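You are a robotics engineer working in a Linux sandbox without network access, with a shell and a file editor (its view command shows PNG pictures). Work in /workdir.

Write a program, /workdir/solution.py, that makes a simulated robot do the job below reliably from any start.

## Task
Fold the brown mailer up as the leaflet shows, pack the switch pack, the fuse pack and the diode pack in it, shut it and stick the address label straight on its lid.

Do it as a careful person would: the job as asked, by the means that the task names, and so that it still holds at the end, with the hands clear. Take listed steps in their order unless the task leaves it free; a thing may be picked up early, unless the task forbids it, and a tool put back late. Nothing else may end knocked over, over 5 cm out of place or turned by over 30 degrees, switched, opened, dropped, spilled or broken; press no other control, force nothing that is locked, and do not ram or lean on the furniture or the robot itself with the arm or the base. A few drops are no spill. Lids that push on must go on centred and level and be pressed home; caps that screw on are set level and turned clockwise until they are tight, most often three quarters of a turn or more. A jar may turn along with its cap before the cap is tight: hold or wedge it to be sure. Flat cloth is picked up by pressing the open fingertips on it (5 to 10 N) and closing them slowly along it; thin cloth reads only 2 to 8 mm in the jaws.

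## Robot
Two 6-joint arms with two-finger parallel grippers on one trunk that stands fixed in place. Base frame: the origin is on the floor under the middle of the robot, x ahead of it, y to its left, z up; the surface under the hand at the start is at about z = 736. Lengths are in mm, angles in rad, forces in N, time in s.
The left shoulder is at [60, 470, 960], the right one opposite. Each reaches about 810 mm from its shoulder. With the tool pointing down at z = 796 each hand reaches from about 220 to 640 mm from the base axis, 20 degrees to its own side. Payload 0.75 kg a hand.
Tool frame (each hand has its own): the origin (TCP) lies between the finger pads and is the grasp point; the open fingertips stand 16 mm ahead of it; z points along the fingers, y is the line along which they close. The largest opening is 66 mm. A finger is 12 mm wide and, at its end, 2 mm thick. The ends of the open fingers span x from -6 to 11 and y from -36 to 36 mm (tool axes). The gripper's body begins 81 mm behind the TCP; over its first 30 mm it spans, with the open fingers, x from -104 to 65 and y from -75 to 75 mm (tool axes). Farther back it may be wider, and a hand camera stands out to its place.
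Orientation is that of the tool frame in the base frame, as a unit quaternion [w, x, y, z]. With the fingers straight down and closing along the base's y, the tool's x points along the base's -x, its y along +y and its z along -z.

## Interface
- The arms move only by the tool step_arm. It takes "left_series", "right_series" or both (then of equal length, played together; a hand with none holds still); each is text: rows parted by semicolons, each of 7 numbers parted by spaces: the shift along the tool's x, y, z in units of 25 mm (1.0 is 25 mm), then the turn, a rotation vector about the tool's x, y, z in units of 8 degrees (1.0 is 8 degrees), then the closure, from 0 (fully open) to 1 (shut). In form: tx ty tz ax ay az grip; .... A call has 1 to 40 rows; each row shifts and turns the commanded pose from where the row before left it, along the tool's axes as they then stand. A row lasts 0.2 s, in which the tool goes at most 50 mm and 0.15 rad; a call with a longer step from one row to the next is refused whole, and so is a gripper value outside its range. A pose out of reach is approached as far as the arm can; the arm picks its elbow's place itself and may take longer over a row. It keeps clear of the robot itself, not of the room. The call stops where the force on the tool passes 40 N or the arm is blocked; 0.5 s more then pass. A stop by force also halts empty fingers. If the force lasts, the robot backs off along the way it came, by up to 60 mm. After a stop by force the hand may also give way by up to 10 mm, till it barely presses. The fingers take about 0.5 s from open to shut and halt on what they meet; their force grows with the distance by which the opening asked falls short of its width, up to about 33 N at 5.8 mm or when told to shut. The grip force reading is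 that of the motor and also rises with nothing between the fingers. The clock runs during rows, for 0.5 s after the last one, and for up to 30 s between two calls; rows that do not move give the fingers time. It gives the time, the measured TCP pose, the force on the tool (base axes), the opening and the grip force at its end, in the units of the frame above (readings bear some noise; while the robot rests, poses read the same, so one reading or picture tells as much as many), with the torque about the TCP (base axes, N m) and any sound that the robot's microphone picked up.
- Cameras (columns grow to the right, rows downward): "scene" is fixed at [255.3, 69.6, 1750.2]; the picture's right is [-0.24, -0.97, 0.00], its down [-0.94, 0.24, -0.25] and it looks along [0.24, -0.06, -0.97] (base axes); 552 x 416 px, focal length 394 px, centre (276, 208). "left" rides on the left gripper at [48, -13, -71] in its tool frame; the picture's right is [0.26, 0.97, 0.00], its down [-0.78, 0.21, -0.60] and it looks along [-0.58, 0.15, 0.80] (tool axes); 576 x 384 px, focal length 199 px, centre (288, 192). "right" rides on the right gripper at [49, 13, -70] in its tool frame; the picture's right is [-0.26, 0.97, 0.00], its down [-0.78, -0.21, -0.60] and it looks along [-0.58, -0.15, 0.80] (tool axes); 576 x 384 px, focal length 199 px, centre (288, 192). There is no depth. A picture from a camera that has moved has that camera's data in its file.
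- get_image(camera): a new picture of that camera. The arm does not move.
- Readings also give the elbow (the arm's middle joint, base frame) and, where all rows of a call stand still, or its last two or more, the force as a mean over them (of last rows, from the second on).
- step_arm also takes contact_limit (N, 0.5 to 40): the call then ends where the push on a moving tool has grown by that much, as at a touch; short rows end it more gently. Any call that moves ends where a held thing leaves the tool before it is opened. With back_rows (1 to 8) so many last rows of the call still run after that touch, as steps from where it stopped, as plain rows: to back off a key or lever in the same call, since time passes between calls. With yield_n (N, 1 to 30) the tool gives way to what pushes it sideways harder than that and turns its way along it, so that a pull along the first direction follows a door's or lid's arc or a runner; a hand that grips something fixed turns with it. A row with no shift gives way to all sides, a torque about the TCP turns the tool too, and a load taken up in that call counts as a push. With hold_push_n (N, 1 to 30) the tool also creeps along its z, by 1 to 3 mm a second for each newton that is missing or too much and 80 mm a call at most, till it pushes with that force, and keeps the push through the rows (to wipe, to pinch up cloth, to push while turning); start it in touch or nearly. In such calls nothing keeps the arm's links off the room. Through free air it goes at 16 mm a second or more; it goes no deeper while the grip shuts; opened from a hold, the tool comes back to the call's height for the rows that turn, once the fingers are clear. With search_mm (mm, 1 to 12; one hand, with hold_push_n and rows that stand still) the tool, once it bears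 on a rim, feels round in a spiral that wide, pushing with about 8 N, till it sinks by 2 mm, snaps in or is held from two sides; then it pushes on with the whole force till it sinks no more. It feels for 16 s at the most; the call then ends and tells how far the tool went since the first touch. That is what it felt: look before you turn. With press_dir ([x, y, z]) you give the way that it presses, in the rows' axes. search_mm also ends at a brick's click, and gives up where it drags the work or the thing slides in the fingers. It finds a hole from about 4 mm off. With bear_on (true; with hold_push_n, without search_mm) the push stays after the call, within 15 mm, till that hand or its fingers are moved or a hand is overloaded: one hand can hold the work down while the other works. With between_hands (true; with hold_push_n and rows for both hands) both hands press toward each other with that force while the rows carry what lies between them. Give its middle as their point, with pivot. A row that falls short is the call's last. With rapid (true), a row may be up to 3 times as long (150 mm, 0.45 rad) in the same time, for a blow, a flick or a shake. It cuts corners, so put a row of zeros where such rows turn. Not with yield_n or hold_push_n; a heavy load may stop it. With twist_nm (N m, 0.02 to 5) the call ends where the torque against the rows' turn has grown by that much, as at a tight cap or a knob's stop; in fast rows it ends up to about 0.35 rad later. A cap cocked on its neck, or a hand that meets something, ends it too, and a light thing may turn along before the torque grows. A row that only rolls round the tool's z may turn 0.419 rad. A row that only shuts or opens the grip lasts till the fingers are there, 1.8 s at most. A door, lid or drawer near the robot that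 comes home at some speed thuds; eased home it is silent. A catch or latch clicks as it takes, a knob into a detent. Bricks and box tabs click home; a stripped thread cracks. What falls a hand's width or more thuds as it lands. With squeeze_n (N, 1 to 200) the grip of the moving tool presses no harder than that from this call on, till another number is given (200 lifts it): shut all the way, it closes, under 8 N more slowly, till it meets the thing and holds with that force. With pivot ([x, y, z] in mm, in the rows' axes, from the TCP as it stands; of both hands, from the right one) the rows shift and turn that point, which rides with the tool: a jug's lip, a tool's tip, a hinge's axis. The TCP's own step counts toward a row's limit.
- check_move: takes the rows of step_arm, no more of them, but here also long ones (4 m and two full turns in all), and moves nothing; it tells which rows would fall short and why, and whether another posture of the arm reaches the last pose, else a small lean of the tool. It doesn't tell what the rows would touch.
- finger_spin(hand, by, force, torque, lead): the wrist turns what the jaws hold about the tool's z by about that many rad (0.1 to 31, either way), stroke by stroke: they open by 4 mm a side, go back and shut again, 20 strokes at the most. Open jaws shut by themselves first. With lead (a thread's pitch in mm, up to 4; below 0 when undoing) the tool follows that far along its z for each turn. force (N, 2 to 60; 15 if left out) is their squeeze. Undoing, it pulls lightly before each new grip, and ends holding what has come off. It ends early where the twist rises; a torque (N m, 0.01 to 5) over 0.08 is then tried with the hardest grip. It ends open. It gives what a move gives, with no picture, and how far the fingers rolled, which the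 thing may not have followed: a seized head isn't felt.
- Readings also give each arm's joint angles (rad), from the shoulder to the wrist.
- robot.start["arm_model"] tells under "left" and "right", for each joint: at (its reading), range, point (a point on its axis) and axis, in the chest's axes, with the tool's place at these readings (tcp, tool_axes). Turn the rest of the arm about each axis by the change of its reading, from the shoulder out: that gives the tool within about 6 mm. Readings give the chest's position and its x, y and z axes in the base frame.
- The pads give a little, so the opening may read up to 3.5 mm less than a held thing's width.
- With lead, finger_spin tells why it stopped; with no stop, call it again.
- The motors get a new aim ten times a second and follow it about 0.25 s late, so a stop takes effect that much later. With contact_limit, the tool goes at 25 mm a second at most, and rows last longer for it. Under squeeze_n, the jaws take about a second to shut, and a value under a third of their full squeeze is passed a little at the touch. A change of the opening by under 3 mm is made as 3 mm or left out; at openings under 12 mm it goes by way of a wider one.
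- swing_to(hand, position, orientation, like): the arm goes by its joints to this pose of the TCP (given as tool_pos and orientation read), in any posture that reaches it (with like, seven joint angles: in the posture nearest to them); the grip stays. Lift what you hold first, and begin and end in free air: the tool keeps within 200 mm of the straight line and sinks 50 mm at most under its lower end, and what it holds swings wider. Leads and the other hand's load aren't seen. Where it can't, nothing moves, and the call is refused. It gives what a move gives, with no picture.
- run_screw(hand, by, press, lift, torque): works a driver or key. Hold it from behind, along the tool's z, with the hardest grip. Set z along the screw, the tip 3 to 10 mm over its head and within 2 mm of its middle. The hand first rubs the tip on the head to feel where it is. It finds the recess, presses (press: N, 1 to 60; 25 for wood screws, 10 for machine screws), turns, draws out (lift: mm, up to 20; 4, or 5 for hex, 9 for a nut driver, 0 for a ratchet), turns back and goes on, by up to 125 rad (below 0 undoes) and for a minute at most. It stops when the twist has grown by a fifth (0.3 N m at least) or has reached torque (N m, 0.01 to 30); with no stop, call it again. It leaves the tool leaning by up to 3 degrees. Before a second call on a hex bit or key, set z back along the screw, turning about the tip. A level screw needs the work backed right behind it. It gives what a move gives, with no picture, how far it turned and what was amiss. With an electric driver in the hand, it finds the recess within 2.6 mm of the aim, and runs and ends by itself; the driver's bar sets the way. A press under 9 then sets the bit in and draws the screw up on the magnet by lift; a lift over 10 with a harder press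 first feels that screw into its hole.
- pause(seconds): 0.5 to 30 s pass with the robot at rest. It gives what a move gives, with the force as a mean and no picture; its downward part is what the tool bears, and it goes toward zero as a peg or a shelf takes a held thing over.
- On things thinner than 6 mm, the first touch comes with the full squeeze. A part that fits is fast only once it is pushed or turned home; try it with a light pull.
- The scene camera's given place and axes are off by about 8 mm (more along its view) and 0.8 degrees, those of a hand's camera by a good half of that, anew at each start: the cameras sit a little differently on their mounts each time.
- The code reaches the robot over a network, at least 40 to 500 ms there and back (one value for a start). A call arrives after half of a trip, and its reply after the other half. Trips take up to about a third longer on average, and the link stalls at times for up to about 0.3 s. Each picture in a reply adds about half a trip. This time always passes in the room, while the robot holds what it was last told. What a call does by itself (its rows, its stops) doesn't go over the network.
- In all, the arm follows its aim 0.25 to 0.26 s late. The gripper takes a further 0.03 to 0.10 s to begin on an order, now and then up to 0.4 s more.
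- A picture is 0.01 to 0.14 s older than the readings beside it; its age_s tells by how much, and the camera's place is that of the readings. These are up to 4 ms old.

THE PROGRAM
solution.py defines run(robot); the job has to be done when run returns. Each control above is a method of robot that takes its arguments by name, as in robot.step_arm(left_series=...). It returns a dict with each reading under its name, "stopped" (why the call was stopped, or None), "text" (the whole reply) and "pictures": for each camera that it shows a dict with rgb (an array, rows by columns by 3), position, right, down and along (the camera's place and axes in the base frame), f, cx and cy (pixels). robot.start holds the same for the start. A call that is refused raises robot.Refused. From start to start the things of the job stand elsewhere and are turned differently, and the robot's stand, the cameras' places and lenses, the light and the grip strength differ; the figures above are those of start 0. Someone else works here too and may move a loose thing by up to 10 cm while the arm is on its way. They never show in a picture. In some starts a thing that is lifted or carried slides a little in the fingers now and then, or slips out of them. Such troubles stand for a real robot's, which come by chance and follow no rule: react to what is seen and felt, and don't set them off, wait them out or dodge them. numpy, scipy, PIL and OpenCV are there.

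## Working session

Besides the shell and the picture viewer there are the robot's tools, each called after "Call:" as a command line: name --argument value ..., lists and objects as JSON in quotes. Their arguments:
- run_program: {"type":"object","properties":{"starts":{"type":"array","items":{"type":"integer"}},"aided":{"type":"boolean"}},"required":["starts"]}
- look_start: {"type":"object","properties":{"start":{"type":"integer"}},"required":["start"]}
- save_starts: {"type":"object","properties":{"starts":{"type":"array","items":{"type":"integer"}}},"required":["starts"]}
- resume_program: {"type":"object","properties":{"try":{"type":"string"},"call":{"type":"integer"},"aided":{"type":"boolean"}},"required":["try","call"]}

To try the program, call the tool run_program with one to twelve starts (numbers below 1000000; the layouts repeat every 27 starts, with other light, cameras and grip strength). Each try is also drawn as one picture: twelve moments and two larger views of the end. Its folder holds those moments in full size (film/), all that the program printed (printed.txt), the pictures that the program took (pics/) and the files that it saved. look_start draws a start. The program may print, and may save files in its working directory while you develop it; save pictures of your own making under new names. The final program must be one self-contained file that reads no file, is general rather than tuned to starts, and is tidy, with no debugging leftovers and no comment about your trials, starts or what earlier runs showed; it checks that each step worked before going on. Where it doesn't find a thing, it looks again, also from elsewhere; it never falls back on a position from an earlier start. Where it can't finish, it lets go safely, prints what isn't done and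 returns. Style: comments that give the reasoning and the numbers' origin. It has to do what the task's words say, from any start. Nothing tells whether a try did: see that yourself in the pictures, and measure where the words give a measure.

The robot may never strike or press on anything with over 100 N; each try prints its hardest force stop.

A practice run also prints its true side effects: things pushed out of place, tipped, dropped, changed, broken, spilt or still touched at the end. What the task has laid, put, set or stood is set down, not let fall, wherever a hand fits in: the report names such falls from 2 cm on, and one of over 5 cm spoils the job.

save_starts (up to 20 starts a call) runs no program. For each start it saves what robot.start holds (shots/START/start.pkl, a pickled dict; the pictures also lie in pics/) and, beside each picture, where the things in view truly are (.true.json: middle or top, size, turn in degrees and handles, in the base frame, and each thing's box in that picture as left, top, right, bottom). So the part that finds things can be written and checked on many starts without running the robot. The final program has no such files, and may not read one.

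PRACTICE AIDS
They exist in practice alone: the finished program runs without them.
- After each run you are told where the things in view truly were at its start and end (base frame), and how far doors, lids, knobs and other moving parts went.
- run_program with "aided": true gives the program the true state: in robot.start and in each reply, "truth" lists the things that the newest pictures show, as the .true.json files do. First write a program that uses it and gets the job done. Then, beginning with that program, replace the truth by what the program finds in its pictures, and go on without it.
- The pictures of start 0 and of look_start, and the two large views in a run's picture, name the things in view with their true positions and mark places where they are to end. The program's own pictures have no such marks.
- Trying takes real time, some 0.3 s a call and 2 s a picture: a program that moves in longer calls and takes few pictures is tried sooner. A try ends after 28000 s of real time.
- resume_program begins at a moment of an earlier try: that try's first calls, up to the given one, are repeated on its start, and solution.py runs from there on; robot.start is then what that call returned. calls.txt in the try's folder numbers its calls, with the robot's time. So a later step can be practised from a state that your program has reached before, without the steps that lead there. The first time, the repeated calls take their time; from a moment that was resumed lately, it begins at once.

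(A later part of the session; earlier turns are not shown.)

```bash
cd /workdir
ls runs/005_start7/pics | head -8; ls runs/020_start7/pics runs/019_start7/pics; python3 dev/sheet.py 3 1 $(ls runs/005_start7/pics/*right.png | sed -n '3p;9p') $(ls runs/005_start7/pics/*left.png | sed -n '5p') $(ls runs/005_start2/pics/*right.png | sed -n '4p') $(ls runs/005_start2/pics/*left.png | sed -n '7p')  $(ls runs/019_start7/pics/*right.png | tail -1) $(ls runs/005_start7/pics/*scene.png | tail -1) $(ls runs/005_start2/pics/*scene.png | tail -1) $(ls runs/020_start7/pics/*right.png | tail -1)
```

```text
000_left.json
000_left.png
000_right.json
000_right.png
000_scene.json
000_scene.png
002_scene.json
002_scene.png
runs/019_start7/pics:
091_right.json
091_right.png
112_right.json
112_right.png

runs/020_start7/pics:
092_right.json
092_right.png
123_scene.json
123_scene.png
136_right.json
136_right.png
```

View /workdir/v/s.png

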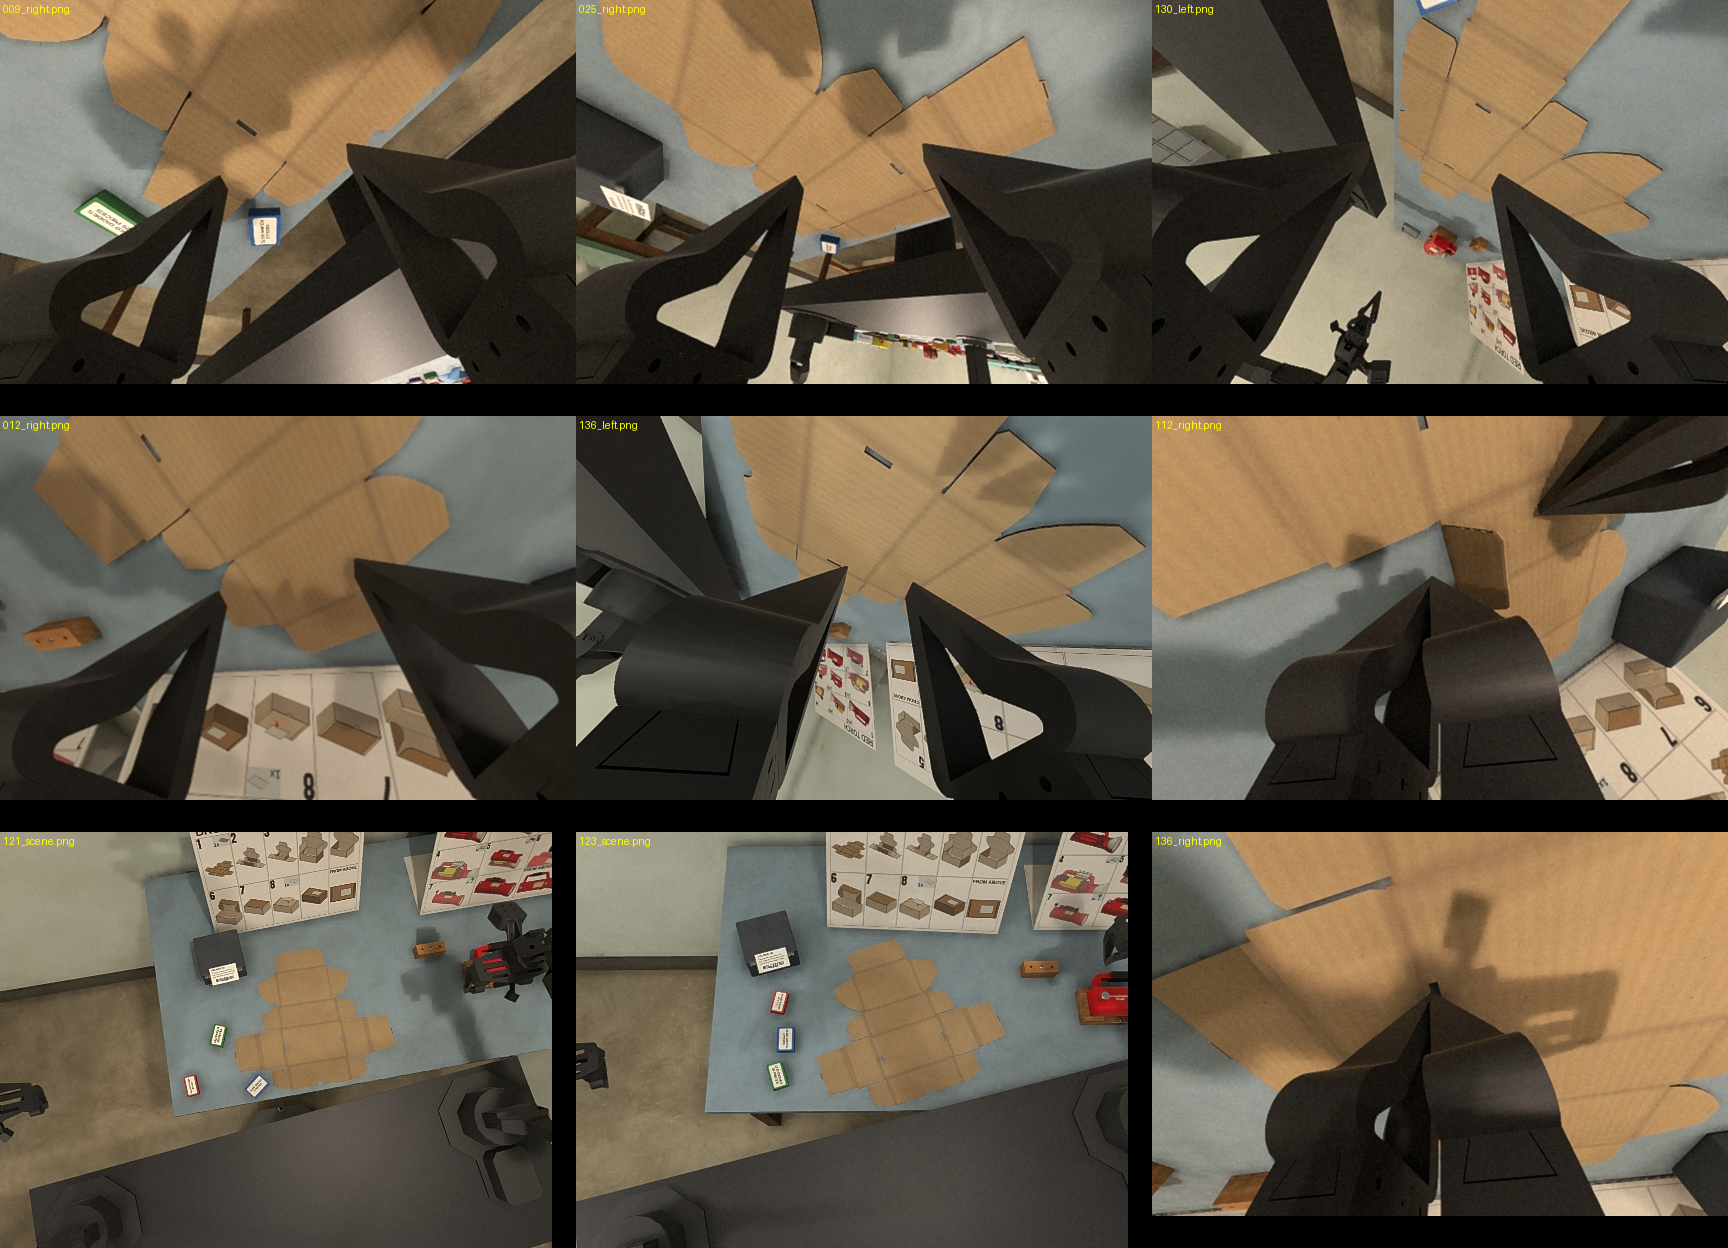

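```bash
cd /workdir && ls && wc -l dev/*.py && ls runs | tail -30
```

```text
dev
pics
runs
shots
solution.py
start0
tru.py
v
   80 dev/base.py
   21 dev/cal1.py
   27 dev/cal2.py
   17 dev/cal3.py
   34 dev/cal4.py
   18 dev/cal5.py
   10 dev/lg.py
  125 dev/mot.py
   53 dev/rect0.py
   49 dev/rect1.py
   12 dev/sheet.py
  446 total
003_start7
004_start7
005_start2
005_start7
006_start7
007_start7
008_start7
009_start7
010_start7
012_start7
013_start7
014_start7
015_start7
016_start7
017_start7
018_start7
019_start7
020_start7
021_start0
021_start1
021_start3
021_start4
021_start5
021_start6
022_start7
```

```bash
cd /workdir && cat dev/base.py dev/mot.py
```

```text
import numpy as np, pickle
from scipy.spatial.transform import Rotation as Rot
np.set_printoptions(suppress=True,linewidth=200,precision=1)
def q2R(q): return Rot.from_quat([q[1],q[2],q[3],q[0]]).as_matrix()
def rv(v): return Rot.from_rotvec(v).as_matrix()
def logR(R): return Rot.from_matrix(R).as_rotvec()
def unit(v): v=np.asarray(v,float); return v/np.linalg.norm(v)
def Rz(a): return rv([0,0,np.radians(a)])
def Rx(a): return rv([np.radians(a),0,0])
def Ry(a): return rv([0,np.radians(a),0])
DOWN=np.diag([-1.,1,-1])
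def frame(z,x):
    z=unit(z); x=unit(np.asarray(x,float)-z*(z@x)); return np.c_[x,np.cross(z,x),z]
class Bot:
    def __init__(s,robot):
        s.r=robot; s.last=robot.start; s.log=[]; s.n=0; s.arms=[]
        s.cmd={h:s.pose(h) for h in('left','right')}
        s.grip={h:float(np.clip(1-s.last[h+'_gripper_width']/66,0,1)) for h in s.cmd}
    def pose(s,h): return np.array(s.last[h+'_tool_pos']),q2R(s.last[h+'_orientation'])
    def play(s,paths,**kw):
        n=max(len(p) for p in paths.values()); new={h:[] for h in paths}
        for i in range(n):
            A={h:(new[h][-1][:2] if new[h] else s.cmd[h]) for h in paths}; B={h:p[min(i,len(p)-1)] for h,p in paths.items()}
            k=max(int(max(np.linalg.norm(A[h][0]-B[h][0])/49,np.linalg.norm(logR(A[h][1].T@B[h][1]))/.148))+1 for h in paths)
            for h in paths: new[h]+=[(A[h][0]+(B[h][0]-A[h][0])*j/k,A[h][1]@rv(logR(A[h][1].T@B[h][1])*j/k),B[h][2]) for j in range(1,k+1)]
        paths=new; n=max(len(p) for p in paths.values())
        for a in range(0,n,40):
            args={}
            for h,path in paths.items():
                rows=[]
                for i in range(a,min(n,a+40)):
                    p,R,g=path[min(i,len(path)-1)]; p0,R0=s.cmd[h]
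                    rows.append(' '.join('%.5f'%v for v in np.r_[R0.T@(p-p0)/25,np.degrees(logR(R0.T@R))/8,g]))
                    s.cmd[h]=(np.array(p,float),R); s.grip[h]=g
                args[h+'_series']=';'.join(rows)
            s.last=s.r.step_arm(**args,**kw); s.n+=1
            s.log.append(dict(n=s.n,cmd=dict(s.cmd),read={k:v for k,v in s.last.items()}))
            if s.last['stopped']:
                print('STOP',s.n,s.last['stopped'][:110])
                for h in s.cmd: s.cmd[h]=s.pose(h)
                for a in s.arms: a.q=a.read(); a.dir*=0
                if not kw: raise RuntimeError('force stop')
                return False
            for l in s.last['text'].split('\n'):
                if 'sound' in l or 'heard' in l or 'short' in l: print('  >>',s.n,l[:150])
        return True
    def line(s,h,p=None,R=None,g=None,v=25,w=0.12,start=None,settle=0):
        p0,R0=start[:2] if start else s.cmd[h]
        p=p0 if p is None else np.asarray(p,float); R=R0 if R is None else R
        g=(start[2] if start else s.grip[h]) if g is None else g
        d=logR(R0.T@R); n=int(max(1,np.ceil(np.linalg.norm(p-p0)/v),np.ceil(np.linalg.norm(d)/w)))
        return [(p0+(p-p0)*i/n,R0@rv(d*i/n),g) for i in range(1,n+1)]+[(p,R,g)]*settle
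    def go(s,h,p=None,R=None,g=None,v=25,w=0.12,settle=2,**kw): return s.play({h:s.line(h,p,R,g,v,w,settle=settle)},**kw)
    def look(s,c):
        r=s.r.get_image(camera=c); s.n+=1
        s.log.append(dict(n=s.n,cam=c,pic=r['pictures'][c],truth=r.get('truth'),cmd=dict(s.cmd),read={k:v for k,v in s.last.items() if k not in('pictures','truth')}))
        s.truth={t['name']:t for t in r.get('truth') or []}
        return r['pictures'][c]
    def save(s): pickle.dump(s.log,open('log.pkl','wb'))
L1,L2,L3=305.85,300.0,199.7
SH={'left':np.array([60,470,960.]),'right':np.array([60,-470,960.])}
def rz(a): c,s=np.cos(a),np.sin(a); return np.array([[c,-s,0],[s,c,0],[0,0,1]])
def ry(a): c,s=np.cos(a),np.sin(a); return np.array([[c,0,s],[0,1,0],[-s,0,c]])
def fk(h,q,full=False):
    R0=rz(q[0]); R1=R0@ry(q[1]); e=SH[h]+L1*R1[:,2]; R2=R1@ry(q[2]); w=e+L2*R2[:,2]
    R3=R2@rz(q[3]); R4=R3@ry(q[4]); R=R4@rz(q[5]); p=w+L3*R[:,2]
    if full: return p,R,[SH[h],SH[h],e,w,w,w],[R0[:,2],R0[:,1],R0[:,1],R2[:,2],R3[:,1],R[:,2]]
    return p,R
def ik(h,p,R):
    w=p-L3*R[:,2]-SH[h]; d=np.linalg.norm(w); c=(d*d-L1*L1-L2*L2)/(2*L1*L2)
    if abs(c)>1: return None
    a1=np.arctan2(w[1],w[0]); a3=np.arccos(c); a2=np.arctan2(np.hypot(*w[:2]),w[2])-np.arctan2(L2*np.sin(a3),L1+L2*c)
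    M=(rz(a1)@ry(a2+a3)).T@R
    return np.array([a1,a2,a3,np.arctan2(M[1,2],M[0,2]),np.arccos(np.clip(M[2,2],-1,1)),np.arctan2(M[2,1],-M[2,0])])
def jline(b,h,q1,g=None,settle=2):
    q0=ik(h,*b.cmd[h]); g=b.grip[h] if g is None else g
    for n in range(1,200):
        P=[fk(h,q0+(q1-q0)*i/n) for i in range(n+1)]
        if all(np.linalg.norm(a[0]-c[0])<35 and np.linalg.norm(logR(a[1].T@c[1]))<.14 for a,c in zip(P,P[1:])): break
    return [(p,R,g) for p,R in P[1:]+P[-1:]*settle]
from base import *
TIP=np.array([3.7,0,15.5])
def wrap(a): return (a+np.pi)%(2*np.pi)-np.pi
def ikn(h,p,R,near):
    q=ik(h,p,R)
    if q is None: return None
    C=[q,q*[1,1,1,1,-1,1]+[0,0,0,np.pi,0,np.pi]]
    C=[near+wrap(c-near) for c in C]
    return min(C,key=lambda c:abs(c-near).sum())
KP=np.array([170,250,230,70,150,25.]); LAG=np.array([[-2,-26,-6,-2,-3,-2],[2,10,6,2,3,2]])*1e-3
class Arm:
    def __init__(s,b,h,x=None):
        b.arms.append(s); s.b=b; s.h=h; s.x=np.zeros(24) if x is None else x
        s.q=s.read(); s.dir=np.zeros(6); s.g=b.grip[h]; s.F=np.zeros(3); s.at=TIP; s.floor=740
        s.lag=np.array([[-2,-26,-6,-2,-3,-2],[2,10,6,2,3,2]])*1e-3
    def read(s):
        j=np.array(s.b.last[s.h+'_joint angles']); m=1 if s.h=='right' else -1
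        q=np.array([m*j[0],j[1]+.19596,j[3]-.19596,m*j[4],j[5],m*j[6]])
        k=ikn(s.h,*s.b.pose(s.h),q)
        return q if k is None or abs(k-q).max()>.01 else (q+k)/2
    def pose(s,q=None):
        q=s.read() if q is None else q
        p,R=fk(s.h,q+s.x[:6]); B=rv(s.x[12:15]); return B@(p-SH[s.h])+SH[s.h]+s.x[15:18]*300,B@R
    def tip(s,at=TIP): p,R=s.pose(); return p+R@at
    def solve(s,p,R,near):
        B=rv(s.x[12:15]); q=ikn(s.h,B.T@(p-SH[s.h]-s.x[15:18]*300)+SH[s.h],B.T@R,near+s.x[:6])
        if q is None: raise RuntimeError(f'{s.h} unreachable {p}')
        return q-s.x[:6]
    def line(s,way,at=TIP,v=20,w=.1,q=None):
        """way: list of (point,R[,g]); point 'at' of the tool follows straight lines"""
        q=s.q if q is None else q; g=s.g; out=[]
        p0,R0=s.pose(q); p0=p0+R0@at
        for wp in way:
            p1=p0 if wp[0] is None else np.asarray(wp[0],float); R1=R0 if len(wp)<2 or wp[1] is None else wp[1]; g=wp[2] if len(wp)>2 else g
            d=logR(R0.T@R1); n=int(max(1,np.ceil(np.linalg.norm(p1-p0)/v),np.ceil(np.linalg.norm(d)/w)))
            for i in range(1,n+1):
                R=R0@rv(d*i/n); q=s.solve(p0+(p1-p0)*i/n-R@at,R,q); out.append((q,g))
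            p0,R0=p1,R1
        return out
    def joint(s,p,R,g=None,at=TIP):
        q1=s.solve(np.asarray(p,float)-R@at,R,s.q); C=[wrap(q1),wrap((q1+s.x[:6])*[1,1,1,1,-1,1]+[0,0,0,np.pi,0,np.pi]-s.x[:6])]
        q1=min(C,key=lambda c:abs(c-s.q).max()+10*(max(abs(c[3]),abs(c[5]))>2.9)+2*(c[4]*s.q[4]<0))
        return s.toq(q1,g)
    def toq(s,q1,g=None):
        for n in range(1,300):
            P=[fk(s.h,s.q+(q1-s.q)*i/n) for i in range(n+1)]
            if all(np.linalg.norm(a[0]-c[0])<28 and np.linalg.norm(logR(a[1].T@c[1]))<.11 for a,c in zip(P,P[1:])) and abs(q1-s.q).max()/n<.2: break
        return [(s.q+(q1-s.q)*i/n,s.g if g is None else g) for i in range(1,n+1)]
    def rows(s,path):
        out=[]
        for q,g in path:
            if max(abs(q[3]),abs(q[5]))>3.02 or not -1.8<q[4]<2.15 or q[1]>1.39 or q[2]>2.88: raise RuntimeError(f'{s.h} joint limit {q}')
            p,R=s.pose(q)
            if min((p+R@[x,y*(1-g),15.5])[2] for x in(-1,8.5) for y in(-33,33))<s.floor-6: raise RuntimeError(f'{s.h} below table {p}')
            s.dir=np.clip(s.dir+(q-s.q)/.001,-1,1); s.q=q; s.g=g
            p,R,P,A=fk(s.h,q,True); t=p+R@s.at; ff=np.array([a@np.cross(t-o,s.F) for o,a in zip(P,A)])/1000/KP
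            out.append(fk(s.h,q+ff+s.lag.mean(0)+s.dir*(s.lag[1]-s.lag[0])/2)+(g,))
        return out
    def run(s,path,hold=1,**kw):
        return s.b.play({s.h:s.rows(path+path[-1:]*hold)},**kw)
    def learn(s):
        m=s.read(); e=ikn(s.h,*s.b.cmd[s.h],m)-m
        if abs(m[4])<.25: e[[3,5]]=0
        for j in range(6):
            if abs(s.dir[j])>.9: k=int(s.dir[j]>0); s.lag[k,j]=np.clip(e[j],LAG[k,j]-.016,LAG[k,j]+.016)
    def settle(s,tol=.8,at=TIP,n=4):
        goal=s.q; p,R=s.pose(goal); t=p+R@at
        for i in range(n):
            s.learn(); err=s.tip(at)-t
            if np.linalg.norm(err)<tol: break
            m=s.read(); s.q=np.where(abs(goal-m)>[.0012,.0012,.0015,.006,.004,.01],m,goal); s.run([(goal,s.g)])
        return s.tip(at)-t
    def go(s,*way,at=TIP,v=20,w=.1,hold=1,**kw): return s.run(s.line(way,at,v,w),hold,**kw)
SHORT={'front wall':'F','back wall':'B','right front ear':'RFe','right back ear':'RBe','left front ear':'LFe','left back ear':'LBe','right outer wall':'Ro','right wall top':'Rt','right inner wall':'Ri','left outer wall':'Lo','left wall top':'Lt','left inner wall':'Li','lid':'lid','right lid wing':'Rw','left lid wing':'Lw','tuck flap':'tuck'}
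def tstr(T):
    T={t['name']:t for t in T} if isinstance(T,list) else T; m=T.get('brown mailer')
    return (f"M{[int(v) for v in m['centre']]}/{m['yaw']:.0f}/{m['tilt']:.0f} " if m else '')+' '.join(f"{v}{T['brown mailer '+k]['now']:.0f}" for k,v in SHORT.items() if 'brown mailer '+k in T)

class Exp:
    def __init__(s,robot,st=7,dz=(3.9,2.8)):
        s.b=b=Bot(robot); CAL=pickle.load(open('/workdir/dev/cal4.pkl','rb'))
        s.L,s.R=[Arm(b,h,CAL[st,h][0]) for h in('left','right')]; s.L.x[17]-=dz[0]/300; s.R.x[17]-=dz[1]/300
        s.Rm=Rz(-96); s.pm=np.array([351,-141,740.5]); s.T={}
    def resume(s,run,n):
        l=[l for l in pickle.load(open(f'/workdir/runs/{run}/log.pkl','rb')) if l['n']==n][0]; s.b.cmd=l['cmd']; s.b.n=n
    def M(s,*p): return s.pm+s.Rm@np.array(p,float)
    def inv(s,p): return s.Rm.T@(p-s.pm)
    def upd(s,cam='scene'):
        s.b.look(cam); m=s.b.truth['brown mailer']; s.pm[:2]=m['centre'][:2]; s.Rm=Rz(m['yaw'])
    def rep(s,t,a=None,at=TIP,cam=None,only=None):
        b=s.b; a=a or s.R
        if cam: b.look(cam)
        w=tstr(b.truth if cam else b.last['truth']).replace(', ',',').split()
        if w and w[0]==s.T: w=w[1:]
        elif w: s.T=w[0]
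        print(b.n,t,s.inv(a.tip(at)),np.round(s.Rm.T@b.last[a.h+'_wrist_force']).astype(int),*[v for v in w if v[0]=='M' or not v.endswith(('-0','F0','B0','e0','o0','t0','i0','d0','w0','k0'))])
K=np.array([0,0,1.])
def ramp(u,e,side):
    """open gripper leaning out along u at elevation e; returns R, tip of lower finger (tool frame)"""
    c,s=np.cos(np.radians(e)),np.sin(np.radians(e)); z=-(c*u+s*K); y=side*(s*u-c*K)
    return np.c_[np.cross(y,z),y,z],np.array([3.7,side*33,15.5])
def lean(u,e,roll=0):
    c,s=np.cos(np.radians(e)),np.sin(np.radians(e)); z=-(c*u+s*K)
    return frame(z,s*u-c*K)@Rz(roll)
def hold(a,p,e=45,N=10,roll=0,u=None,g=1):
    u=unit((SH[a.h]-p)*[1,1,0]) if u is None else u; R=lean(u,e,roll)
    a.run(a.joint(p+[0,0,60],R,g)); a.go((p+[0,0,8],)); a.settle(); a.go((p,),v=3); a.at=TIP; a.F=np.array([0,0,-N*1.]); a.go((None,))
def unhold(a,up=80): a.F=np.zeros(3); a.go((None,)); a.go((a.tip()+[0,0,up],))
def both(L,pl,R,pr,hold=1,**kw):
    n=max(len(pl),len(pr)); f=lambda p:[p[min(i,len(p)-1)] for i in range(n+hold)]
    return L.b.play({L.h:L.rows(f(pl)),R.h:R.rows(f(pr))},**kw)
def low(R,g=1): return min(([x,y*(1-g),15.5] for x in(-1,8.5) for y in(-33,33)),key=lambda p:(R@p)[2])
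def press(a,p,R,N=10,g=1,up=60):
    at=np.array(low(R,g)); a.run(a.joint(p+[0,0,up],R,g,at=at)); a.go((p+[0,0,8],),at=at); a.settle(at=at,tol=1.5); a.go((p,),v=3,at=at); a.at=at; a.F=np.array([0,0,-N*1.]); a.go((None,))
def drag2(e,a,b,d,turn,N=10,c=(0,0),els=(45,60)):
    P=[e.M(*a,3.5),e.M(*b,3.5)]; A=(e.L,e.R); c=e.M(*c,3.5)
    for arm,p,el in zip(A,P,els): press(arm,p,lean(unit((SH[arm.h]-p)*[1,1,0]),el),N)
    e.rep('on',e.L,at=e.L.at); e.rep('on',e.R,at=e.R.at)
    f=lambda p,t: c+Rz(turn*t)@(p-c)+np.r_[d,0]*t; n=int(max(np.linalg.norm(f(p,1)-p) for p in P)/7)+1
    for k in(0,1):
        W=[arm.line([(f(p,(k+i/n*2)/2),) for i in np.linspace(0,n/2,n//2+2)[1:]],at=arm.at) for arm,p in zip(A,P)]
        both(e.L,W[0],e.R,W[1]); e.rep('drag',e.L,at=e.L.at); e.rep('drag',e.R,at=e.R.at)
    want=f(e.pm,1),np.degrees(logR(e.Rm)[2])+turn
    for arm in A: arm.F=np.zeros(3)
    W=[arm.line([(arm.tip()+[0,0,3],),(arm.tip()+[0,0,100],)]) for arm in A]; both(e.L,W[0],e.R,W[1]); e.upd('right'); print('want',*want,'got',e.pm,np.degrees(logR(e.Rm)[2]))
```

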